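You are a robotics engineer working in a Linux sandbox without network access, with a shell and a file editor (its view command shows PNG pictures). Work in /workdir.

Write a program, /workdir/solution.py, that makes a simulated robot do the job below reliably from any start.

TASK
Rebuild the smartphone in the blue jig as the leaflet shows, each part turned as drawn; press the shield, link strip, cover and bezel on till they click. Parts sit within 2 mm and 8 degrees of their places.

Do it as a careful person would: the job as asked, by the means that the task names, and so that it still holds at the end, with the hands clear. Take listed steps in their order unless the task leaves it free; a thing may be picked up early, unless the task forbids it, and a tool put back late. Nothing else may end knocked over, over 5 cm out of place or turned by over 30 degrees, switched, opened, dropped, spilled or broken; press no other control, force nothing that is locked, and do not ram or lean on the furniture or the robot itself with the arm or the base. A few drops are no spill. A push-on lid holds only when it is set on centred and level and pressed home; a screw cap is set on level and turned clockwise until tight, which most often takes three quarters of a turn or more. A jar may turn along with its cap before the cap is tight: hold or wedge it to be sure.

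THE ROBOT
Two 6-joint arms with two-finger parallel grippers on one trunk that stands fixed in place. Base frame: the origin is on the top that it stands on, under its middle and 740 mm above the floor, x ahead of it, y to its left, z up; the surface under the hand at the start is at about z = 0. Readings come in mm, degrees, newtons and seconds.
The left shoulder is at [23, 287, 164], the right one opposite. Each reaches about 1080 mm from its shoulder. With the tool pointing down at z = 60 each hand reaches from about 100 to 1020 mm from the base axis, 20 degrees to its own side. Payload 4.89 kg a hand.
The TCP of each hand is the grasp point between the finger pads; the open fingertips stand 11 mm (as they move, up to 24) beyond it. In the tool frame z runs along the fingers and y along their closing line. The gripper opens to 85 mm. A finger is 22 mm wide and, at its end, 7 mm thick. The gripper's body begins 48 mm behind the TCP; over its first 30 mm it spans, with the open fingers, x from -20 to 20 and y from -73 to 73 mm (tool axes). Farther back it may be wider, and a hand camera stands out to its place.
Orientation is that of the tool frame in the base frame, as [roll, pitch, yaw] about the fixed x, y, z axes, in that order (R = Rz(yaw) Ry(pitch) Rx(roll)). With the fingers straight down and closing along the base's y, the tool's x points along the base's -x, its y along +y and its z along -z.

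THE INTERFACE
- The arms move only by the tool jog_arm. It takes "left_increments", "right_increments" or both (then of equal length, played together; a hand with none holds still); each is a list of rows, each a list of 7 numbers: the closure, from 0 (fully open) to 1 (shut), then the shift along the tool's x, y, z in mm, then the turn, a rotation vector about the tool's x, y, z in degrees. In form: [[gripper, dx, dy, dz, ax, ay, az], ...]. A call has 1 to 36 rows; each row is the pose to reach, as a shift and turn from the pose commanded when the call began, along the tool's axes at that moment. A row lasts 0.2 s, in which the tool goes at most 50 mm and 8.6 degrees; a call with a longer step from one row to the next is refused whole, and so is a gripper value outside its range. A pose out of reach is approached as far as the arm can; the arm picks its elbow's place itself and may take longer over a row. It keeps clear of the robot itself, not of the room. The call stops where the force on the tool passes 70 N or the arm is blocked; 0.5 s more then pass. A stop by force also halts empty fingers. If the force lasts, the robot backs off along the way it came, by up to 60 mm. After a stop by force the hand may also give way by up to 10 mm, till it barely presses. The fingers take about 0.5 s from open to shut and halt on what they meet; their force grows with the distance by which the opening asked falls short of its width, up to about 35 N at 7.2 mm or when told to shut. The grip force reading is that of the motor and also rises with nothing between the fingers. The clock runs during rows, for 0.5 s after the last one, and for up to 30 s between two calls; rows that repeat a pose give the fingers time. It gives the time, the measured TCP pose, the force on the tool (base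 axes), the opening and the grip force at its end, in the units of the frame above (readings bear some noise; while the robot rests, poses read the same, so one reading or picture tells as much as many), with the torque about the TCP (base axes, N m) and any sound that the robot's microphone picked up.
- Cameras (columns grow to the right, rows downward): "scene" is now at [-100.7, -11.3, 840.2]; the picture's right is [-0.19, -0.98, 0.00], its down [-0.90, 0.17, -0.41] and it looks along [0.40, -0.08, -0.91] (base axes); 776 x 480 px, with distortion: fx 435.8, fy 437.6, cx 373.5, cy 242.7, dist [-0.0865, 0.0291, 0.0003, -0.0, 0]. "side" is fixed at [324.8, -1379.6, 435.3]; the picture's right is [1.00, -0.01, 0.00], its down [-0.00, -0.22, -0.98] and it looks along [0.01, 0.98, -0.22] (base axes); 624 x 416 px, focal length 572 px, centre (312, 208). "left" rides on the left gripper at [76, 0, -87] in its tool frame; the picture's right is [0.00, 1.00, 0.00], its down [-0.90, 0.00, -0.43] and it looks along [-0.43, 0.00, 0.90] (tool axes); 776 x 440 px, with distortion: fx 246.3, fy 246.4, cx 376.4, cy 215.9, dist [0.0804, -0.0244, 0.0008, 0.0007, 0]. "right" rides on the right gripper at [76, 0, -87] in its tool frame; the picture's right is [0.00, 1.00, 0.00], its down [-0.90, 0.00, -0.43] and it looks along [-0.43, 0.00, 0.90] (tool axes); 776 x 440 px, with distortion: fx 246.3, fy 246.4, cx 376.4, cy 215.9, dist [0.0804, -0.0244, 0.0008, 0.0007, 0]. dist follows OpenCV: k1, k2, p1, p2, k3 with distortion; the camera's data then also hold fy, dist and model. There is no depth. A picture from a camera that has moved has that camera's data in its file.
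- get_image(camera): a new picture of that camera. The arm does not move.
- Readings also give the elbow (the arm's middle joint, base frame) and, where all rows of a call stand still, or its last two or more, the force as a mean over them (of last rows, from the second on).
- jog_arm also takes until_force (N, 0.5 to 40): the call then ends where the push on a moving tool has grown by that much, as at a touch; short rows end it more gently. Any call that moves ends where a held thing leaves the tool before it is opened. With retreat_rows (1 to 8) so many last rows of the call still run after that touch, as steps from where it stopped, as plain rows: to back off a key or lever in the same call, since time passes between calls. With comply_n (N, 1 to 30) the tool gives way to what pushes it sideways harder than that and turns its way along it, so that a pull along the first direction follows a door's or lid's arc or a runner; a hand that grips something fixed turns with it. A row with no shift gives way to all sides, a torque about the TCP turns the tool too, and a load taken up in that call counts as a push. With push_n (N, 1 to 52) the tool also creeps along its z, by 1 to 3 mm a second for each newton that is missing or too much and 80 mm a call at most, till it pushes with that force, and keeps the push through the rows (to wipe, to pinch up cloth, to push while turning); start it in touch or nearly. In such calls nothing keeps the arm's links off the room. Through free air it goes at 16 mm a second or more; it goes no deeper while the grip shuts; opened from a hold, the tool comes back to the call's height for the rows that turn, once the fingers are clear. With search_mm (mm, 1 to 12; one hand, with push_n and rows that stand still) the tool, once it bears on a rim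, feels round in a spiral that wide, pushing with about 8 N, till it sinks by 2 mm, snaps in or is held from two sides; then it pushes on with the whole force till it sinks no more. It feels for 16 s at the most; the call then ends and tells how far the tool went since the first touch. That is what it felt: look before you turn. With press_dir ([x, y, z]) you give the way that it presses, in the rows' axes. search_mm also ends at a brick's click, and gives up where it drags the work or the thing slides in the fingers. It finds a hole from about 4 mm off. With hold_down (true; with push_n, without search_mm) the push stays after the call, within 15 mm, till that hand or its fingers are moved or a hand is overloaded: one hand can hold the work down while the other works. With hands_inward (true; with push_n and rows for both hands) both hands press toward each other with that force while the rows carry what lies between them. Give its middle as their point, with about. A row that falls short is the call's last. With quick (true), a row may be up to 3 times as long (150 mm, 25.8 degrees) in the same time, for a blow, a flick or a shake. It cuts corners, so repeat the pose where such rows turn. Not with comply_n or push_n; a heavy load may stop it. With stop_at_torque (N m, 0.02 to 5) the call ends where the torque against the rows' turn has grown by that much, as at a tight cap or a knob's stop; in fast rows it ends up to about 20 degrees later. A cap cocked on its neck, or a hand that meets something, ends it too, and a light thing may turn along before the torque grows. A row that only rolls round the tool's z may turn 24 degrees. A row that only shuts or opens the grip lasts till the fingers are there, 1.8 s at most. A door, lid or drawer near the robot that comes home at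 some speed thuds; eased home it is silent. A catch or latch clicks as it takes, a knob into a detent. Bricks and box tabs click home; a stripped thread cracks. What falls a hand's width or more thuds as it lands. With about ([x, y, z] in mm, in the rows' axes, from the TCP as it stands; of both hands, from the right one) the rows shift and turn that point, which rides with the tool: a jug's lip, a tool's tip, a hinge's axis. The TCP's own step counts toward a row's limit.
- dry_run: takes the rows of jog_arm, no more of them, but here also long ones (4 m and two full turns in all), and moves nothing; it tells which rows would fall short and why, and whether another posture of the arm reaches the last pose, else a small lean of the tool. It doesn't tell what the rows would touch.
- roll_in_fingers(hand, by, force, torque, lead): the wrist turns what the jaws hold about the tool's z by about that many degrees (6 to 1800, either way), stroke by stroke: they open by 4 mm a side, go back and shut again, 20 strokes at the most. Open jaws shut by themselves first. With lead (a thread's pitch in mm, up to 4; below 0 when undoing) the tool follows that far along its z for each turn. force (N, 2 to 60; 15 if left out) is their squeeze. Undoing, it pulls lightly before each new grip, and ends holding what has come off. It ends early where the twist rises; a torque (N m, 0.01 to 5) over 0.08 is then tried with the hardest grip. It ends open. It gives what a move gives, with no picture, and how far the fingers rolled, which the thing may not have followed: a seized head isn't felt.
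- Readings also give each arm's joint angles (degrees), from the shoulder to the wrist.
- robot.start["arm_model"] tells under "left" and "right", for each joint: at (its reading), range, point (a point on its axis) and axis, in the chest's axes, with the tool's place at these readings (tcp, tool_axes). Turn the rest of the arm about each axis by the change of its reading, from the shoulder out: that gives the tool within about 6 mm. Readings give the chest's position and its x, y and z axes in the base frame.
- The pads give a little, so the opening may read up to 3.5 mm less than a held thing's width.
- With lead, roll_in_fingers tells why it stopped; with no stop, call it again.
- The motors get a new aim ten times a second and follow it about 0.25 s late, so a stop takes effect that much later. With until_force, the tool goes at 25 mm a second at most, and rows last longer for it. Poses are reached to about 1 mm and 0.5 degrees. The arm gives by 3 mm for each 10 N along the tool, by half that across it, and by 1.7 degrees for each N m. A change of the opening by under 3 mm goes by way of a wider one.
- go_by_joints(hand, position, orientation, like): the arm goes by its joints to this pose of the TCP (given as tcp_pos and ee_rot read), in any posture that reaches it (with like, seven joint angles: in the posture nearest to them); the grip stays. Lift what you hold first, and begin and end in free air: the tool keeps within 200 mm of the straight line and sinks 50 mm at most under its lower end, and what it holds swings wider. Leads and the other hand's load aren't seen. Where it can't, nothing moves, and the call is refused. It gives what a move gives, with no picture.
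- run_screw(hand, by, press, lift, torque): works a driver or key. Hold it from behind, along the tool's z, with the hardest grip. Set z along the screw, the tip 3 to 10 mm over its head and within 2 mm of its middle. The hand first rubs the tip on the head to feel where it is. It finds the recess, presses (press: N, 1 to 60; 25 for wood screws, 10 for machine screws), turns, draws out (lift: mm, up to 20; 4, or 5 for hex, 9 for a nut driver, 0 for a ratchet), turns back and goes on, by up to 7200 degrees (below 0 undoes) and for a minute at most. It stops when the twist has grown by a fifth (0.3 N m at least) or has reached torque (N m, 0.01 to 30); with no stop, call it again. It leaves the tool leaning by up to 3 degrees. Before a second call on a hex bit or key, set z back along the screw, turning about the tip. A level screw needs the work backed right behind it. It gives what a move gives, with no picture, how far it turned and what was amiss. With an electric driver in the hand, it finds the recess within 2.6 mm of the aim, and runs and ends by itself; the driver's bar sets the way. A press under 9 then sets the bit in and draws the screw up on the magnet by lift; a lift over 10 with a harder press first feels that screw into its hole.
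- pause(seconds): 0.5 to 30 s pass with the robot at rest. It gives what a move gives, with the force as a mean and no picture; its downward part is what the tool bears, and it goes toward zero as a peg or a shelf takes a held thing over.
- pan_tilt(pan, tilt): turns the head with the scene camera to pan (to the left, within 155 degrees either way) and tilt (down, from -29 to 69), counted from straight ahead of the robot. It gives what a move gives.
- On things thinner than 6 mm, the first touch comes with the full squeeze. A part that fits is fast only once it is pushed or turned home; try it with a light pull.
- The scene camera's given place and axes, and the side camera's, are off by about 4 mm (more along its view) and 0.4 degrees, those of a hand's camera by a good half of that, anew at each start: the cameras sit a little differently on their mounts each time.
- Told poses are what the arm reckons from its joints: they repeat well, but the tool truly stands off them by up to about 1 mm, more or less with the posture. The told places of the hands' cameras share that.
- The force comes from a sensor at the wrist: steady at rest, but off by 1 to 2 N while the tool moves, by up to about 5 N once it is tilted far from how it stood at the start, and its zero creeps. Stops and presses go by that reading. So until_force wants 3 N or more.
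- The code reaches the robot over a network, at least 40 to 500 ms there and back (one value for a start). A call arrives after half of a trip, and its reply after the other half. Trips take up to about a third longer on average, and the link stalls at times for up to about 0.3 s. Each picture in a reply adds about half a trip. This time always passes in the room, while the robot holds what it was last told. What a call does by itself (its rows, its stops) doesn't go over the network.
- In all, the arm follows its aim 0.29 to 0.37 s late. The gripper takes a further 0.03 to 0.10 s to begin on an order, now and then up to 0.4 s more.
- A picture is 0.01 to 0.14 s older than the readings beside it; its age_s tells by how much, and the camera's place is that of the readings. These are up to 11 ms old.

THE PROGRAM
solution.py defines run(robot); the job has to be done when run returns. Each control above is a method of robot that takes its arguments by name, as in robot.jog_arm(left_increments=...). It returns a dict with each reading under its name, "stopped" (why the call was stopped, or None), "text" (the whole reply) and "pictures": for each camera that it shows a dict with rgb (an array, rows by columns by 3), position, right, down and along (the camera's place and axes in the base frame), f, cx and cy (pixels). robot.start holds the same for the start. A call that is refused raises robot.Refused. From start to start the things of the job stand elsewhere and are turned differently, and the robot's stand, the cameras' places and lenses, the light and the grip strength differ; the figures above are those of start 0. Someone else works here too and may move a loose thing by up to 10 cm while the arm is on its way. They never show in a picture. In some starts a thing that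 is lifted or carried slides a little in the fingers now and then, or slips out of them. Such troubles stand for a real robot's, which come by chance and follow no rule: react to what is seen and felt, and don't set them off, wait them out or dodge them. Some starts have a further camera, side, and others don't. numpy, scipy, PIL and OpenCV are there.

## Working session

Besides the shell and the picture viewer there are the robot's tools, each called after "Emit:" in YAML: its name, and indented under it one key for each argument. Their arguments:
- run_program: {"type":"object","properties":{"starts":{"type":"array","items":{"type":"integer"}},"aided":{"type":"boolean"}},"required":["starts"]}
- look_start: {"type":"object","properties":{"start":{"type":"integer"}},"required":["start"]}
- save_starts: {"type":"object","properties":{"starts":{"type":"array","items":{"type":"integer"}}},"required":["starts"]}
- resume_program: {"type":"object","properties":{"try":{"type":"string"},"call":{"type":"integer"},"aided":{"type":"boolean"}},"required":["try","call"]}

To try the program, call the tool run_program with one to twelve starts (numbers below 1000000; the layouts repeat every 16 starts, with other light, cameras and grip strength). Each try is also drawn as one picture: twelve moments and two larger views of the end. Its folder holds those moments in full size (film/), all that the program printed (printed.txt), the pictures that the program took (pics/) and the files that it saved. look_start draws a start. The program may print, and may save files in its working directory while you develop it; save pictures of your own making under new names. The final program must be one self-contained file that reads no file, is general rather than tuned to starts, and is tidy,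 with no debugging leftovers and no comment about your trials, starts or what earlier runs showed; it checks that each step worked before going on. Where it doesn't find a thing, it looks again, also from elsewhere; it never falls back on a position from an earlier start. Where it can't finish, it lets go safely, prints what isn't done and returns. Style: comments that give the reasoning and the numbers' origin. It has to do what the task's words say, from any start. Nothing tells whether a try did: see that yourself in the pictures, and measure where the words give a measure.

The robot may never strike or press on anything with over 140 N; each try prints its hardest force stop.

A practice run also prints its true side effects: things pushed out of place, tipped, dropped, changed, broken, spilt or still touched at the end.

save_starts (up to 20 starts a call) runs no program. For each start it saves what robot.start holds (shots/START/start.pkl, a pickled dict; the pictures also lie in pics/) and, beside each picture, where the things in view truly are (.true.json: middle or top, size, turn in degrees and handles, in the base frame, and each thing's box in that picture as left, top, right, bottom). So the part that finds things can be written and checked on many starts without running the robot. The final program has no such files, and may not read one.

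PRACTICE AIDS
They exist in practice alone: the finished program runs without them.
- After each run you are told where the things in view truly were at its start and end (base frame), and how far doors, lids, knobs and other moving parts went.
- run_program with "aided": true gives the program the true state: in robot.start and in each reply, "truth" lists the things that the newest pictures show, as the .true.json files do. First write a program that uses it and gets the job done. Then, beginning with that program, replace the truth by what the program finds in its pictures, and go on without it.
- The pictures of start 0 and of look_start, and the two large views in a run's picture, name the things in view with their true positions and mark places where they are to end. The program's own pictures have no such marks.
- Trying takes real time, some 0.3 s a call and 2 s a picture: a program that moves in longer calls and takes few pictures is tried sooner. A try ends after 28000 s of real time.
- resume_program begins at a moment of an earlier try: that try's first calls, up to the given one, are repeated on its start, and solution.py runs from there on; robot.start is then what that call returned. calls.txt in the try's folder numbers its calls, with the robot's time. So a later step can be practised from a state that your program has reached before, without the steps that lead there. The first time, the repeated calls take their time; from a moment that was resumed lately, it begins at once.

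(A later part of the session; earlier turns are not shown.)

```bash
cd /workdir && ls src old && wc -l src/*.py && cat mk.sh fin.sh && cat src/z_dev.py src/z_lib.py
```

```text
old:
f_lying_test.py
fallback_037.py
src1
src2
src3
src4
src5
z_dev_spoil.py

src:
a_geom.py
b_view.py
c_fit.py
d_arm.py
e_parts.py
f_find.py
f_grip.py
f_lying.py
g_work.py
h_job.py
z_dev.py
z_dry.py
z_lib.py
   66 src/a_geom.py
   61 src/b_view.py
  139 src/c_fit.py
  196 src/d_arm.py
  125 src/e_parts.py
  121 src/f_find.py
  105 src/f_grip.py
   92 src/f_lying.py
  362 src/g_work.py
  204 src/h_job.py
   22 src/z_dev.py
   16 src/z_dry.py
   66 src/z_lib.py
 1575 total
#!/bin/bash
cd /workdir; cat src/[a-y]_*.py src/z_lib.py ${1:-src/z_dev.py} > solution.py; python3 -c "import ast;ast.parse(open('solution.py').read())"; wc -l solution.py; date
#!/bin/bash
cd /workdir; cat ${@:-src/[a-y]_*.py} | grep -v -E '^\s*note\(' > solution.py; python3 - <<'P'
import ast,builtins
s=open('solution.py').read(); t=ast.parse(s)
used={n.id for n in ast.walk(t) if isinstance(n,ast.Name) and isinstance(n.ctx,ast.Load)}
made={n.id for n in ast.walk(t) if isinstance(n,ast.Name) and not isinstance(n.ctx,ast.Load)}|{n.name for n in ast.walk(t) if isinstance(n,(ast.FunctionDef,ast.ClassDef,ast.ExceptHandler))}|{n.arg for n in ast.walk(t) if isinstance(n,ast.arg)}|{(n.asname or n.name) for n in ast.walk(t) if isinstance(n,ast.alias)}
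attr={n.attr for n in ast.walk(t) if isinstance(n,ast.Attribute)}
print('undefined',used-made-set(dir(builtins)),'unused',{m for m in made-used-attr if m and not m.startswith('_')},'longest',max(map(len,s.splitlines())))
P
wc -l solution.py; date


def run(robot):
    global ATTEMPTS
    ATTEMPTS = 3
    rng = np.random.default_rng(int(abs(robot.start["left_tcp_pos"][0] * 10 + robot.start["pictures"]["left"]["rgb"].sum())))
    for p in PARTS[:-1]:
        if rng.random() < (0.25 if p in CLICKS else 0.6):
            d = np.zeros(3); d[rng.integers(2)] = rng.choice([-1, 1]) * (rng.uniform(2, 3) if p in CLICKS else rng.uniform(0.9, 1.8)); SPOIL[p.name] = d
    job = Job(robot)
    job.prepare()
    def none(rows): raise Trouble("it is nowhere to be seen")
    job.survey = none
    for part in PARTS:
        mark(job, part)
        try:
            job.install(part)
        except Trouble as t:
            note("FAILED", part.name, t); print("FAILED", part.name)
        except Exception:
            import traceback; note("CRASH", traceback.format_exc()); job.hand.aim = job.hand.T.copy(); job.hand.let_go()
    job.hand.let_go(); job.hand.withdraw()


import pickle, sys, time
np.set_printoptions(suppress=True, linewidth=200, precision=2)
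VIEWS, NOW, LAST, DROP, RNG = [], {"t": 0, "part": "start", "n": 0}, {}, {}, np.random.default_rng(0)
TRUE = {"flash": "flash module", "battery": "flat battery", "SIM tray": "sim tray"}
def six(T): return np.r_[T[:3, 3], turn_of(T)]
def note(*a):
    if isinstance(a[0], str) and not a[0]: return
    with open("log.txt", "a") as f: print(f"{NOW['t']:.0f}", *[round(float(x), 2) if isinstance(x, float) else x for x in a], file=f)
def things(reply):
    tr = reply.get("truth", [])
    return {t["name"]: t for t in (tr.get("things", []) if isinstance(tr, dict) else tr)}
def true(v, part):
    t = v.truth.get(TRUE.get(part.name, part.name))
    return t and (t["centre"], t["yaw"], "tilt", t["tilt"])
def true_any(part):
    t = LAST.get(TRUE.get(part.name, part.name))
    return t and (t["centre"], t["yaw"])
def patch(cls):
    def deco(f):
        old = getattr(cls, f.__name__); setattr(cls, f.__name__, lambda *a, **k: f(old, *a, **k))
    return deco
def callers():
    f, out = sys._getframe(), []
    while f: out.append(f); f = f.f_back
    return out
@patch(Arm)
def read(old, arm, reply):
    old(arm, reply); NOW["t"] = reply.get("t", 0); s = reply.get("stopped")
    if s and "as much as was asked" not in s: note("   STOPPED", s[:70], arm.T[:3, 3], arm.width)
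@patch(Arm)
def look(old, arm):
    real = arm.robot
    class Spy:
        def get_image(s, **k): s.reply = real.get_image(**k); return s.reply
    arm.robot = spy = Spy(); view = old(arm); arm.robot = real
    view.truth = things(spy.reply); NOW["n"] += 1; VIEWS[:] = [view]
    for k, t in view.truth.items():
        o = LAST.get(k)
        if o and k != TRUE.get(NOW["part"], NOW["part"]) and (norm(np.subtract(o["centre"], t["centre"])) > 2.5 or abs(o.get("tilt", 0) - t.get("tilt", 0)) > 3) and "rest" not in k: note("   MOVED", k, o["centre"], o["yaw"], "->", t["centre"], t["yaw"], t.get("tilt"))
        LAST[k] = t
    LAST.pop(TRUE.get(NOW["part"], NOW["part"]), None)
    d = dict(view.__dict__); d["rgb"] = cv2.imencode(".png", view.rgb)[1]
    who = [f.f_code.co_name for f in callers() if f.f_code.co_name not in ("callers", "look", "<lambda>", "view_from_above")][0]
    pickle.dump(d, open(f"{NOW['n']:03d}_{NOW['part'].replace(' ', '_')}_{who}.pkl", "wb"))
    return view
@patch(Job)
def install(old, job, part):
    NOW["part"] = part.name; note("=====", part.name, "cpu", time.process_time()); return old(job, part)
@patch(Arm)
def follow(old, hand, poses):
    f = [f for f in callers() if f.f_code.co_name not in ("callers", "follow", "<lambda>")][0]
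    if f.f_code.co_name != "carry" or f.f_locals["grip"].part.name not in DROP: return old(hand, poses)
    grip = f.f_locals["grip"]; lean = DROP.pop(grip.part.name)
    k = int(RNG.integers(3, len(poses) - 2))
    if lean:
        hand.play(poses[:k]); hand.go(raised(hand.aim, 14) @ pose((0, 0, 24)) @ pose(turn=(0, lean, 0)) @ pose((0, 0, -24))); hand.open_to(grip.width + 8)
    else:
        rows = hand.rows(poses[:min(k + 2, 36)])
        for r in rows[hand.side + "_increments"][k:]: r[0] = max(0., 1 - (grip.width + 5) / 85)
        hand.read(hand.robot.jog_arm(**rows)); hand.aim = hand.T.copy(); hand.set_opening(grip.width + 5)
    hand.source = None
    note("   DROPPED row", k, "of", len(poses), "frame", apply(inv(hand.frame), poses[k][:3, 3]))
    raise Trouble("dropped")
def lean_of(T): return np.degrees(np.arctan2(T[2, 0], -T[2, 2]))
```

```bash
cd /workdir && cat src/a_geom.py src/b_view.py src/c_fit.py
```

```text
import re
from contextlib import contextmanager, suppress
from copy import copy
from itertools import product

import cv2
import numpy as np
from scipy.spatial.transform import Rotation
from scipy.special import ndtr

inv = np.linalg.inv
norm = np.linalg.norm


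def pose(p=(0, 0, 0), turn=(0, 0, 0)):
    """A 4x4 pose from a place and a rotation vector in degrees."""
    T = np.eye(4)
    T[:3, :3] = Rotation.from_rotvec(turn, degrees=True).as_matrix()
    T[:3, 3] = p
    return T


def flat(x=0, y=0, z=0, yaw=0):
    return pose((x, y, z), (0, 0, yaw))


def turn_of(T):
    return Rotation.from_matrix(T[:3, :3]).as_rotvec(degrees=True)


def yaw_of(T):
    return np.degrees(np.arctan2(T[1, 0], T[0, 0]))


def wrap(angle, period=360):
    return (angle + period / 2) % period - period / 2


def apply(T, points):
    return np.asarray(points, float) @ T[:3, :3].T + T[:3, 3]


def shifted(T, d):
    """T moved by d along the base axes."""
    return pose(d) @ T


def raised(T, dz):
    return shifted(T, (0, 0, dz))


def at_height(T, z):
    return raised(T, z - T[2, 3])


def best_first(found):
    return sorted(found, key=lambda match: -match[0])


def down(x, y, z, heading):
    """The tool pointing down, its camera looking along `heading` (degrees from base x)."""
    return flat(x, y, z, heading) @ pose(turn=(0, 180, 0))


def heading_of(T):
    return wrap(yaw_of(T) + 180)


def told_pose(picture):
    T = pose(picture["position"])
    T[:3, :3] = Rotation.from_matrix(np.column_stack([picture[k] for k in ("right", "down", "along")])).as_matrix()
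    return T


class View:
    """One picture of a hand's camera, with the poses of that camera (T) and of the tool."""
    _ideal = {}

    def __init__(self, picture, tool, mount):
        self.rgb, self.f = picture["rgb"], picture["f"]
        self.K = np.array([[self.f, 0, picture["cx"]], [0, picture.get("fy", self.f), picture["cy"]], [0, 0, 1]])
        self.dist = np.array(picture.get("dist", np.zeros(5)), float)
        self.tool, self.T = tool, tool @ mount
        self.hidden = []

    @property
    def ideal(self):
        """For each pixel, where a lens without distortion would show it (px from the axis)."""
        key = self.K.tobytes() + self.dist.tobytes()
        if key not in View._ideal:
            h, w = self.rgb.shape[:2]
            uv = np.stack(np.meshgrid(np.arange(w), np.arange(h)), -1).reshape(-1, 1, 2).astype(float)
            rays = cv2.undistortPointsIter(uv, self.K, self.dist, None, None, (cv2.TERM_CRITERIA_COUNT, 20, 0))
            View._ideal[key] = (self.f * rays.reshape(h, w, 2)).astype(np.float32)
        return View._ideal[key]

    def without(self, bodies):
        view = copy(self)
        view.hidden = self.hidden + bodies
        return view

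    def unhidden(self, xy):
        """Which of the ideal pixels xy no finger covers (`hidden`: convex bodies, base frame)."""
        free = np.ones(len(xy), bool)
        for body in self.hidden:
            c = apply(inv(self.T), body)
            free &= inside(self.f * c[:, :2] / c[:, 2:], xy) < -1.5
        return free

    def pixel(self, points):
        c = apply(inv(self.T), points)
        x, y = (c[..., i] / np.maximum(c[..., 2], 1e-3) for i in (0, 1))
        k1, k2, p1, p2, k3 = self.dist
        r2 = x * x + y * y
        gain = 1 + r2 * (k1 + r2 * (k2 + r2 * k3))
        u = x * gain + 2 * p1 * x * y + p2 * (r2 + 2 * x * x)
        v = y * gain + p1 * (r2 + 2 * y * y) + 2 * p2 * x * y
        uv = np.stack([self.K[0, 0] * u + self.K[0, 2], self.K[1, 1] * v + self.K[1, 2]], -1)
        uv[r2 > 3.2] = -1e4  # beyond the picture's corners the lens formula folds back
        return uv

    def colours(self, points):
        """The picture's colours at a grid of points, and which of these it shows."""
        uv, c = self.pixel(points).astype(np.float32), apply(inv(self.T), points).reshape(-1, 3)
        shown = ((uv >= 0) & (uv <= np.subtract(self.rgb.shape[1::-1], 1))).all(2)
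        shown &= self.unhidden(self.f * c[:, :2] / np.maximum(c[:, 2:], 1e-3)).reshape(shown.shape)
        return cv2.remap(self.rgb, uv[..., 0], uv[..., 1], cv2.INTER_LINEAR), shown


# A model is a list of convex faces (corners, colour), each painted over the ones before it.

SHADE = 0.6  # how bright an upright face is against a level one


def block(u, v, w, h, z0, z1, colour, r=0.0):
    """A w x h block round (u, v) from height z0 to z1 with corner radius r; z0 = z1 is a print."""
    t = np.radians(np.arange(0, 91, 15 if 2 * r >= min(w, h) else 30) if r else [0])
    q = np.column_stack([w / 2 - r + r * np.cos(t), h / 2 - r + r * np.sin(t)])
    ring = np.vstack([q, (q * [-1, 1])[::-1], -q, (q * [1, -1])[::-1]]) + [u, v]
    top, foot = (np.column_stack([ring, np.full(len(ring), z)]) for z in (z1, z0))
    flanks = [(np.vstack([top, foot]), SHADE * np.array(colour))] if z1 != z0 else []
    return flanks + [(top, np.array(colour, float))]


def disc(u, v, d, z0, z1, colour):
    return block(u, v, d, d, z0, z1, colour, d / 2)


def from_below(faces):
    """The model as seen from under it: the flanks and the plain foot of each block, the lowest last."""
    flanks = sorted((face for face in faces if np.ptp(face[0][:, 2])), key=lambda face: -face[0][:, 2].min())
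    return [face for corners, colour in flanks for face in ((corners, colour), (np.split(corners, 2)[1], colour / SHADE))]


def lit(faces, G):
    """The faces in the colours that they have at the pose G: the more one faces up, the brighter."""
    level, steep = (SHADE + (1 - SHADE) * up for up in (abs(G[2, 2]), norm(G[:2, 2])))
    return [(corners, colour * (steep / SHADE if np.ptp(corners[:, 2]) else level)) for corners, colour in faces]


def inside(corners, xy):
    """How far each of the points xy lies inside the corners' hull."""
    hull = cv2.convexHull(corners.astype(np.float32))[:, 0]
    edge = np.roll(hull, -1, 0) - hull
    length = norm(edge, axis=1)
    real = length > 1e-2
    normal = edge[real, ::-1] * np.float32([-1, 1]) / length[real, None]
    return (normal @ xy.T - (normal * hull[real]).sum(1)[:, None]).min(0)


def shares(faces, T, f, xy, blur):
    """Each face's share of each pixel (row 0: the background); T is the model's pose in the camera."""
    W = np.zeros((len(faces) + 1, len(xy)), np.float32)
    W[0] = 1
    x, y = np.ascontiguousarray(xy.T)
    for k in range(len(faces), 0, -1):
        c = apply(T, faces[k - 1][0])
        c = (f * c[:, :2] / c[:, 2:]).astype(np.float32)
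        lo, hi = c.min(0) - 4 * blur, c.max(0) + 4 * blur
        near = np.flatnonzero((x > lo[0]) & (x < hi[0]) & (y > lo[1]) & (y < hi[1]))
        W[k, near] = np.maximum(W[0, near] - ndtr(inside(c, xy[near]) / -blur), 0)
        W[0, near] -= W[k, near]
    return W


class Patch:
    """The piece of a picture round a model that stands at T in the camera's frame."""

    def __init__(self, view, faces, T, blur):
        self.view, self.blur = view, blur
        self.faces = faces if inv(T)[2, 3] > 0 else from_below(faces)
        uv = view.pixel(apply(view.T @ T, np.vstack([face[0] for face in faces])))
        uv = uv[uv[:, 0] > -1e3]
        size = view.rgb.shape[1::-1]
        lo = np.clip(uv.min(0, initial=1e4) - 6 - 3 * blur, 0, size).astype(int)
        hi = np.clip(uv.max(0, initial=0) + 7 + 3 * blur, 0, size).astype(int)
        self.seen = (hi - lo >= 12).all()
        if self.seen:
            window = np.s_[lo[1]:hi[1], lo[0]:hi[0]]
            rgb = view.rgb[window].astype(np.float32)
            if blur > LENS_BLUR:
                rgb = cv2.GaussianBlur(rgb, (0, 0), np.sqrt(blur ** 2 - LENS_BLUR ** 2))
            self.shape, self.rgb, self.xy = rgb.shape[:2], rgb.reshape(-1, 3), view.ideal[window].reshape(-1, 2)
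            self.shares, self.free = shares(self.faces, T, view.f, self.xy, blur), view.unhidden(self.xy)


class Edges(Patch):
    """The pixels of a patch along the model's edges, and the colours on both sides of them.

    Metal changes its colour with the angle and the light differs from day to day, so the colours
    are taken from the picture, and only the edges between them decide the pose."""

    def __init__(self, view, faces, T, blur, inner):
        super().__init__(view, faces, T, blur)
        if not self.seen:
            return
        W, A = self.shares, (self.shares * self.free).astype(float)
        colours = np.linalg.solve(A @ A.T + 0.3 * np.eye(len(A)), A @ self.rgb + 0.3 * self.rgb.mean(0))
        rest = self.rgb - W.T @ colours
        edge = (W.max(0) < 0.995) & self.free & (W[0] < (0.05 if inner else 2))
        self.seen = edge.sum() > 30
        # Shadows and sheen: each face's colour follows its own plain pixels nearby.
        self.colours = np.repeat(colours[:, None].astype(np.float32), edge.sum(), 1)
        for k, plain in enumerate(A > 0.98):
            if plain.sum() > 20:
                sums = np.column_stack([rest * plain[:, None], plain]).astype(np.float32)
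                sums = cv2.GaussianBlur(sums.reshape(*self.shape, 4), (0, 0), 2.0).reshape(-1, 4)[edge]
                self.colours[k] += sums[:, :3] / (sums[:, 3:] + 0.003)
        self.xy, self.rgb = self.xy[edge], self.rgb[edge]
        self.drawn = np.einsum("kn,knc->nc", W[:, edge], self.colours)

    def draw(self, T):
        return np.einsum("kn,knc->nc", shares(self.faces, T, self.view.f, self.xy, self.blur), self.colours)


LENS_BLUR = 0.8  # px, the width of a sharp edge in the hands' pictures


def fit(views, faces, poses, spread, blurs=(2.0, 1.6, 1.2, 1.0, 0.8, 0.8, 0.8), inner=False, haste=1.0):
    """Gauss-Newton fit of a drawn model to pictures, from blurred to sharp; returns x.

    poses(x) gives the model's pose in each view's camera; x starts at zero and is expected within
    `spread` of it (0 holds it). With `inner`, the sharp rounds leave out the model's outline, which
    ribs and neighbours disturb. The colours adapt to a wrong pose and so shorten each step, which
    `haste` makes up for from a rough start."""
    x, step, free = np.zeros(len(spread)), 0.05, np.flatnonzero(spread)
    for blur in blurs:
        H = np.diag((20 / np.array(spread, float)[free]) ** 2)  # 20: a pixel's scatter in grey levels
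        g = -H @ x[free]
        for view, T, *moved in zip(views, poses(x), *[poses(x + step * e) for e in np.eye(len(x))[free]]):
            edges = Edges(view, faces, T, blur, inner and blur < 1.3)
            if edges.seen:
                rest = edges.rgb - edges.drawn
                J = np.array([edges.draw(M) - edges.drawn for M in moved], float) / step
                miss = norm(rest, axis=1)
                weight = 1 / (1 + (miss / max(2.5 * np.median(miss), 8)) ** 2)
                H += np.einsum("inc,jnc,n->ij", J, J, weight)
                g += np.einsum("inc,nc,n->i", J, rest, weight)
        x[free] += haste * np.linalg.solve(H, g)
    return x


def refine(views, faces, G, spread, **options):
    """The pose near G at which the faces best match the views; spread: 3 shifts, 3 turns."""
    x = fit(views, faces, lambda x: [inv(view.T) @ G @ pose(x[:3], x[3:]) for view in views], spread, **options)
    return G @ pose(x[:3], x[3:])
```

```bash
cd /workdir && cat src/d_arm.py src/e_parts.py
```

```text
class Trouble(Exception):
    """A step did not work."""


class OutOfReach(Trouble):
    """The arm fell short of a pose."""


class NotThere(Trouble):
    """What was looked for is not where it seemed to be."""


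# Fingertips beyond the TCP against the opening, measured by touching the table.
TIP_REACH = ((0, 8.9, 17.5, 25.7, 34.3, 47.2, 59.1, 72.3, 85.1), (23.9, 24.3, 24.2, 23.85, 23.0, 21.4, 19.15, 15.6, 11.0))


HIGH = 430  # well over the leaflet, the tallest thing on the table (265)


def tip(width):
    return float(np.interp(width, *TIP_REACH))


class Arm:
    def __init__(self, robot, side):
        self.robot, self.side = robot, side
        self.axis = np.array(robot.start["arm_model"][side]["point"][0][:2])
        self.grip, self.clicked, self.source = 0.0, False, None
        self.read(robot.start)
        self.aim = self.T.copy()
        self.mount = inv(self.T) @ told_pose(robot.start["pictures"][side])

    def read(self, reply):
        self.reply = reply
        self.T = pose(reply[self.side + "_tcp_pos"])
        self.T[:3, :3] = Rotation.from_euler("xyz", reply[self.side + "_ee_rot"], degrees=True).as_matrix()
        self.force = np.array(reply[self.side + "_force"], float)
        self.width = reply[self.side + "_width"]
        for sounds in re.findall(r"^heard:(.*)", reply.get("text", ""), re.M):
            note("   HEARD", sounds, reply["t"], self.force)
            for sound in re.findall("snap|pop", sounds):  # a catch snaps as it takes, and pops as it lets go
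                self.clicked = sound == "snap"

    def rows(self, poses):
        rows, last = [], np.zeros(3)
        for S in inv(self.aim) @ np.array(poses):
            turn = turn_of(S)
            if norm(turn - last) > 270:  # past half a turn the rotation vector would jump to its far end
                turn *= 1 - 360 / norm(turn)
            rows.append([float(v) for v in (self.grip, *S[:3, 3], *turn)])
            last = turn
        return {self.side + "_increments": rows}

    def play(self, poses, **options):
        """Run through the poses, one a row; returns why it stopped, if it did."""
        for k in range(0, len(poses), 36):
            self.read(self.robot.jog_arm(**self.rows(poses[k:k + 36]), **options))
            self.aim = poses[k:k + 36][-1]
            if self.reply["stopped"]:
                self.aim = self.T.copy()
                return self.reply["stopped"]
        return None

    def line(self, A, B, step=40.0):
        turn = turn_of(inv(A) @ B)
        n = int(max(1, np.ceil(norm(B[:3, 3] - A[:3, 3]) / step), np.ceil(norm(turn) / 8)))
        return [shifted(A @ pose(turn=turn * k / n), (B[:3, 3] - A[:3, 3]) * k / n) for k in range(1, n + 1)]

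    def swing(self, A, B, step=40.0):
        """From A to B. The wrist turns the way that keeps it within half a turn of the arm's own
        direction, and a long swing goes round the arm's base, which a straight line would cut."""
        def polar(T):
            d = T[:2, 3] - self.axis
            bearing = np.degrees(np.arctan2(d[1], d[0]))
            lean = turn_of(inv(down(0, 0, 0, heading_of(T))) @ T)
            return np.array([norm(d), bearing, T[2, 3], bearing + wrap(heading_of(T) - bearing), *lean])
        a, b = polar(A), polar(B)
        length = norm([b[0] - a[0], max(a[0], b[0]) * np.radians(b[1] - a[1]), b[2] - a[2]])
        n = int(max(1, np.ceil(length / step), np.ceil((abs(b[3] - a[3]) + norm(b[4:] - a[4:])) / 8)))
        poses = []
        for k in range(1, n + 1):
            r, bearing, z, heading, *lean = a + (b - a) * k / n
            xy = self.round_base(r, bearing) if abs(b[1] - a[1]) > 75 else A[:2, 3] + (B - A)[:2, 3] * k / n
            poses.append(down(*xy, z, heading) @ pose(turn=lean))
        return poses

    def round_base(self, r, bearing):
        return self.axis + r * np.array([np.cos(np.radians(bearing)), np.sin(np.radians(bearing))])

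    def route(self, T, over):
        """Up to the height `over`, across, and down to T."""
        A, B = at_height(self.aim, max(over, self.aim[2, 3])), at_height(T, max(over, T[2, 3]))
        poses = self.line(self.aim, A) if A[2, 3] > self.aim[2, 3] + 0.5 else []
        poses += self.swing(A, B)
        return poses + self.line(poses[-1], T) + [T] * 2

    def reaches(self, T, over):
        poses = self.route(T, over)
        text = self.robot.dry_run(**self.rows(poses[::-1 - len(poses) // 36][::-1]))["text"]
        note("   short" * ("fall short" in text), T[:3, 3].round(), round(heading_of(T)), text[text.find("(row"):][:70])
        return "fall short" not in text

    def go(self, T, over=0.0):
        self.follow(self.route(T, over))

    def follow(self, poses):
        """Run through the poses in free air, and see that the tool got to the last."""
        T, stopped = poses[-1], self.play(poses)
        if not stopped and 1.5 < norm(self.T[:3, 3] - T[:3, 3]) < 10:
            note("   DRIFT", self.T[:3, 3] - T[:3, 3])
            self.settle(T)
        if stopped:
            raise Trouble(f"the {self.side} hand was stopped: {stopped}")
        if norm(self.T[:3, 3] - T[:3, 3]) > 3:
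            self.aim = self.T.copy()
            raise OutOfReach(f"the {self.side} hand did not get to {T[:3, 3].round()}")

    def lift(self, T):
        """Rise to T from a touch."""
        above = at_height(self.aim, T[2, 3])
        self.play(self.line(self.aim, above) + self.line(above, T))
        self.settle(T)

    def settle(self, T):
        """Rows count from the robot's own aim, which is not told and which stops and presses
        change by a bit. A move by the joints is the one call that sets it outright."""
        try:
            self.read(self.robot.go_by_joints(
                hand=self.side, position=T[:3, 3].tolist(), like=self.reply[self.side + "_joint angles"],
                orientation=Rotation.from_matrix(T[:3, :3]).as_euler("xyz", degrees=True).tolist()))
            self.aim = T.copy()
        except self.robot.Refused:
            note("   REFUSED")
            self.aim = self.T.copy()

    def trim(self, goal, point, near=0.45):
        """Bring `point` (tool frame) to where it is when the tool stands at `goal`.

        The arm moves in steps of 1 mm and 0.5 degrees, and each step of 1 mm scatters by 0.2 mm.
        So it bobs until chance leaves it near, and leans to cover the rest: 0.2 mm a step."""
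        def miss():
            return apply(goal, point) - apply(self.T, point)
        for _ in range(12):
            if np.abs(miss()).max() <= near:
                break
            self.play([raised(goal, 1.5)] * 2 + [goal] * 3)
        for _ in range(2):
            lever = self.T[:3, :3] @ point
            lean = np.degrees(np.cross(lever, miss() * [1, 1, 0]) / (lever @ lever))
            lean = np.clip(lean, -1.5, 1.5)
            lean[2] = wrap(yaw_of(goal) - yaw_of(self.T))
            if np.abs(lean).max() < 0.3:
                break
            self.play([pose(self.T[:3, 3]) @ pose(turn=lean) @ pose(-self.T[:3, 3]) @ self.T] * 3)
        return miss()

    def set_opening(self, width):
        """The opening that the next rows ask for."""
        self.grip = float(np.clip(1 - width / 85, 0, 1))

    def open_to(self, width):
        self.set_opening(width)
        self.play([self.aim] * 3)

    def touch(self, depth, force=3.0, step=0.7):
        """Go down by at most `depth`; True at a touch."""
        return self.creep(raised(self.aim, -depth), force, step)

    def creep(self, T, force, step):
        """Go straight to T unless something is felt on the way; True if it is."""
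        return bool(self.play(self.line(self.aim, T, step), until_force=force))

    def look(self):
        view = View(self.robot.get_image(camera=self.side)["pictures"][self.side], self.T.copy(), self.mount)
        w = self.width / 2
        for s in (1, -1):
            finger = [(-0.3, tip(self.width) + 0.5), (8, tip(self.width) + 0.5), (-0.3, -22), (22, -22)]
            links = [(w - 6, -22), (w + 22, -22), (10, -70), (75, -70)]
            view.hidden.append(apply(self.T, [(x, s * (w + y), z) for x in (-12, 12) for y, z in finger]))
            view.hidden.append(apply(self.T, [(x, s * y, z) for x in (-20, 20) for y, z in links]))
        view.hidden.append(apply(self.T, [(x, y, z) for x in (-38, 38) for y in (-40, 40) for z in (-70, -50)]))
        return view

    def stand(self, bearing, over):
        """Go high up to the given bearing from the arm's base, counted outward from straight ahead."""
        bearing *= 1 if self.side == "left" else -1
        self.go(down(*self.round_base(420, bearing), HIGH, bearing), over)

    def withdraw(self):
        """Up to over the jig, which keeps the arm in front of the leaflet and well within its reach."""
        self.stand(-55, min(self.aim[2, 3] + 90, HIGH))

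    def park(self):
        self.stand(150, HIGH)


BLACK, STEEL, GOLD, GREEN = (58, 60, 60), (190, 195, 192), (198, 172, 95), (62, 104, 75)
BLUE, LENS, ORANGE, RED = (55, 90, 147), (35, 57, 89), (185, 118, 58), (160, 62, 62)
YELLOW, WHITE, GREY, TEAL = (203, 180, 65), (204, 204, 193), (80, 84, 84), (40, 108, 102)
WOOD, MAT, JIG_BLUE = (145, 118, 82), (125, 134, 135), (35, 65, 115)


def prints(z, colour, w, h, *places):
    return [face for u, v in places or [(0, 0)] for face in block(u, v, w, h, z, z, colour)]


def dots(z, colour, d, *places):
    return [face for u, v in places or [(0, 0)] for face in disc(u, v, d, z, z, colour)]


class Part:
    def __init__(self, name, faces, seat, across, width, tips, at=(0, 0), period=360):
        self.name, self.faces, self.seat, self.period = name, faces, flat(*seat), period
        corners = np.vstack([face[0] for face in faces])
        self.lo, self.hi = corners.min(0), corners.max(0)
        self.middle, self.radius = (self.lo + self.hi) / 2, norm(self.hi[:2])
        self.across, self.width, self.tips, self.at = across, width, tips, at
        self.shoulder = faces[0][0][:, 2].max()

    def box(self, margin=0):
        return np.array([(u, v, z) for z in (self.hi[2] + margin, -margin) for u in (self.lo[0] - margin, self.hi[0] + margin)
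                         for v in (self.lo[1] - margin, self.hi[1] + margin)])

    def turned_near(self, G, yaw):
        """Of the poses in which the part looks as it does at G, the one turned nearest to `yaw`."""
        return G @ flat(yaw=self.period * round(wrap(yaw - yaw_of(G)) / self.period))

    def turned_over(self):
        return pose(self.middle, (0, 180, 0)) @ pose(-self.middle)

    def bodies(self, G):
        return [apply(G, corners) for corners, _ in self.faces]

    def covers(self, G, H):
        """Whether the part at G lies over or right beside the place H."""
        return inside(apply(G, self.box(5))[:, :2], H[None, :2, 3])[0] > 0

    def errors(self, off):
        """How far each corner is moved by `off`; the first four are the upper ones."""
        return apply(off, self.box()) - self.box()

    def grasp(self):
        """The tool's pose in the part's frame when it grips."""
        return down(*self.at, self.tips + tip(self.width), 90 if self.across == "u" else 0)


PADS = prints(0.1, BLACK, 33, 37, (-5.55, -11.5)) + prints(0.3, ORANGE, 18, 28, (15, 32.1))
JIG = prints(0, JIG_BLUE, 96, 160) + prints(0, (130, 130, 125), 60, 132) + PADS
RIBS_ALONG = ((-26.9, 32, 46), (-14.9, -63, -50), (-14.9, -48.6, -37), (-11.75, 32, 46), (-10.8, 38.5, 63.3),
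              (-8.45, 13.5, 37), (2.2, 38.5, 63.3), (4, 52, 63.3), (16.9, -48.8, 12), (26.1, 52, 63.3))
RIBS_ACROSS = ((-49.55, -14.3, 27), (-48.95, -27, -15.6), (-35.9, -27, 16.3), (12.8, -27, 27), (31.6, -26.5, -12),
               (37.85, -10, 1.5), (46.8, -26.5, -12), (50.85, -10, 27), (51.75, 4.5, 25.5))
FRAME = (block(0, 0, 60, 132, 0, 0, STEEL, 3) + PADS
         + [block(u, (a + b) / 2, 0.7, b - a, 0, 1.8, GREY)[0] for u, a, b in RIBS_ALONG]
         + [block((a + b) / 2, v, b - a, 0.7, 0, 1.8, GREY)[0] for v, a, b in RIBS_ACROSS]
         + prints(3.5, STEEL, 18.4, 17.1, (-18.2, 22.3))
         + block(-28.8, 0, 2.4, 129, 0, 3, STEEL) + block(28.8, 0, 2.4, 129, 0, 3, STEEL)
         + block(0, -64.8, 57, 2.4, 0, 3, STEEL) + block(0, 64.8, 57, 2.4, 0, 3, STEEL))

CHARGING = Part("charging board",
                block(0, 0, 40.5, 12, 0, 2, GREEN) + block(-6.7, -2, 8.1, 7.4, 2, 3.8, STEEL)
                + prints(2.6, GOLD, 6.3, 3.3, (15.05, 0.1)),
                (6.55, -56.7, 0.45), "v", 12.4, -1.0)
LOGIC = Part("logic board",
             block(5.4, 0, 23.5, 36, 0, 1.9, GREEN)[:1] + block(0, -6.55, 34.3, 22.9, 0, 1.9, GREEN)
             + prints(1.9, GREEN, 23.5, 36, (5.4, 0)) + block(5.1, 11.2, 10.9, 10, 1.9, 3.2, BLACK)
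             + prints(2.5, GOLD, 6.4, 3.35, (11.8, -13.15)) + block(-5.2, -7.1, 18.3, 14.3, 1.9, 3.75, GOLD)
             + prints(3.8, BLACK, 10.9, 10.9, (-5.2, -7.1)),
             (9.75, 31.85, 0.6), "v", 35.8, -1.0, (4, 0))
LARGE = Part("large camera",
             block(0, 0, 14.8, 14.8, 0, 3.9, STEEL) + disc(0, 0, 11.1, 3.9, 5.2, BLACK) + dots(5.4, LENS, 7.2)
             + dots(5.7, BLACK, 2.7),
             (-19.35, 55.35, 0.7), "u", 15, 0.3, period=90)
SMALL = Part("small camera",
             block(0, 0, 13, 13, 0, 3.9, BLACK) + disc(0, 0, 9.5, 3.9, 5.2, BLACK) + dots(5.4, LENS, 5.9)
             + dots(5.7, BLACK, 2.4),
             (-19.35, 39.2, 0.95), "u", 13, 0.3, period=90)
EARPIECE = Part("earpiece",
                block(0, 0, 19.8, 9.7, 0, 4.2, BLACK) + prints(4.4, STEEL, 13.35, 7.3)
                + prints(4.4, GOLD, 1.9, 6.3, (-8.2, 0), (8.2, 0)),
                (15.05, 57.8, 0.55), "v", 10, 0.6, period=180)
SELFIE = Part("selfie camera", block(0, 0, 11, 11, 0, 3.8, ORANGE) + prints(4.1, STEEL, 7, 7),
              (-4.3, 57.35, 0.9), "v", 11, 0.3, (3, 0), 90)
FLASH = Part("flash", block(0, 0, 11, 11, 0, 3.85, WHITE) + dots(4.25, YELLOW, 6.4),
             (-4.3, 44.35, 0.8), "v", 11, 0.3, (3, 0), 90)
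MOTOR = Part("vibration motor", disc(0, 0, 10.8, 0, 3.6, STEEL) + dots(4.15, BLUE, 8.55),
             (-21.4, -42.4, 0.75), "u", 11, 0.3, period=1)
SOCKET = Part("headphone socket", block(0, 0, 11, 12.4, 0, 4.1, BLUE) + prints(4.5, GOLD, 9, 3, (0, 4.2)),
              (-21.4, -56.45, 0.65), "u", 11, 0.5)
SPEAKER = Part("loudspeaker",
               block(0, 0, 29.7, 11.6, 0, 4.3, BLACK) + prints(4.6, STEEL, 16, 8.7)
               + dots(4.6, RED, 4.1, (-11.35, 0), (11.35, 0)),
               (1, -42.4, 0.55), "v", 11.7, 0.6, period=180)
BATTERY = Part("battery",
               block(0, 0, 42.7, 46.4, 0, 4.2, BLACK) + prints(4.5, YELLOW, 40.6, 5.85, (0, 19.35))
               + prints(4.5, ORANGE, 10.6, 8.85, (10.95, 17.85)),
               (-5.55, -11.55, 0.7), "u", 43, 0.6)
STRIP = Part("link strip",
             block(0, 0, 8.1, 76, 1.4, 2, ORANGE) + block(0, 37.75, 7.9, 5.9, 0, 2.1, STEEL)
             + block(0, -37.75, 7.9, 5.9, 0, 2.1, STEEL),
             (21.55, -18.95, 2.8), "u", 8, -2.5, period=180)
SHIELD = Part("steel shield",
              block(0, 0, 22, 18, 1, 2.3, STEEL)
              + dots(2.35, BLACK, 0.8, *[(u, v) for u in (-7, 0, 7) for v in (-4.95, 4.95)]),
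              (4.55, 24.75, 3), "u", 22, -0.7, period=180)
COVER = Part("back cover", block(0, 0, 59.7, 131.8, 0, 3.6, TEAL, 3) + prints(3.8, GREY, 25.2, 27.7, (-12.8, 47.3)),
             (0, 0, 3.45), "u", 60, 0.2)
BEZEL = Part("camera bezel",
             block(0, 0, 29.8, 32.4, 2, 3.4, BLACK, 2) + dots(4.05, STEEL, 11.85, (-6.55, 7.7))
             + dots(4.05, LENS, 10.1, (-6.55, 7.7)) + dots(4.05, STEEL, 10.2, (-6.55, -8.25))
             + dots(4.05, LENS, 8.5, (-6.55, -8.25)) + prints(4.05, YELLOW, 4.2, 13.1, (8.35, -3.3)),
             (-12.8, 47.3, 6.6), "u", 30, 0.5)
TRAY = Part("SIM tray",
            block(0.4, 0, 21, 14.4, 0, 1.4, GREY) + prints(1.7, GOLD, 12.4, 8.85, (1.85, 0))
            + block(-9.9, 0, 1.7, 16.1, -0.5, 2.3, RED),
            (-21, 22.1, 0.2), "v", 16.4, -1.0, (-13, 0))
PARTS = [CHARGING, LOGIC, SMALL, LARGE, EARPIECE, SELFIE, FLASH, SOCKET, MOTOR, SPEAKER, BATTERY, SHIELD, STRIP,
         COVER, BEZEL, TRAY]
CLICKS = {SHIELD: (4.55, 24.75, 5.4, 0), STRIP: (23.3, -19, 5.2, 90), COVER: (0, 0, 7.1, 0), BEZEL: (-12.8, 47.3, 10.1, 0)}
```

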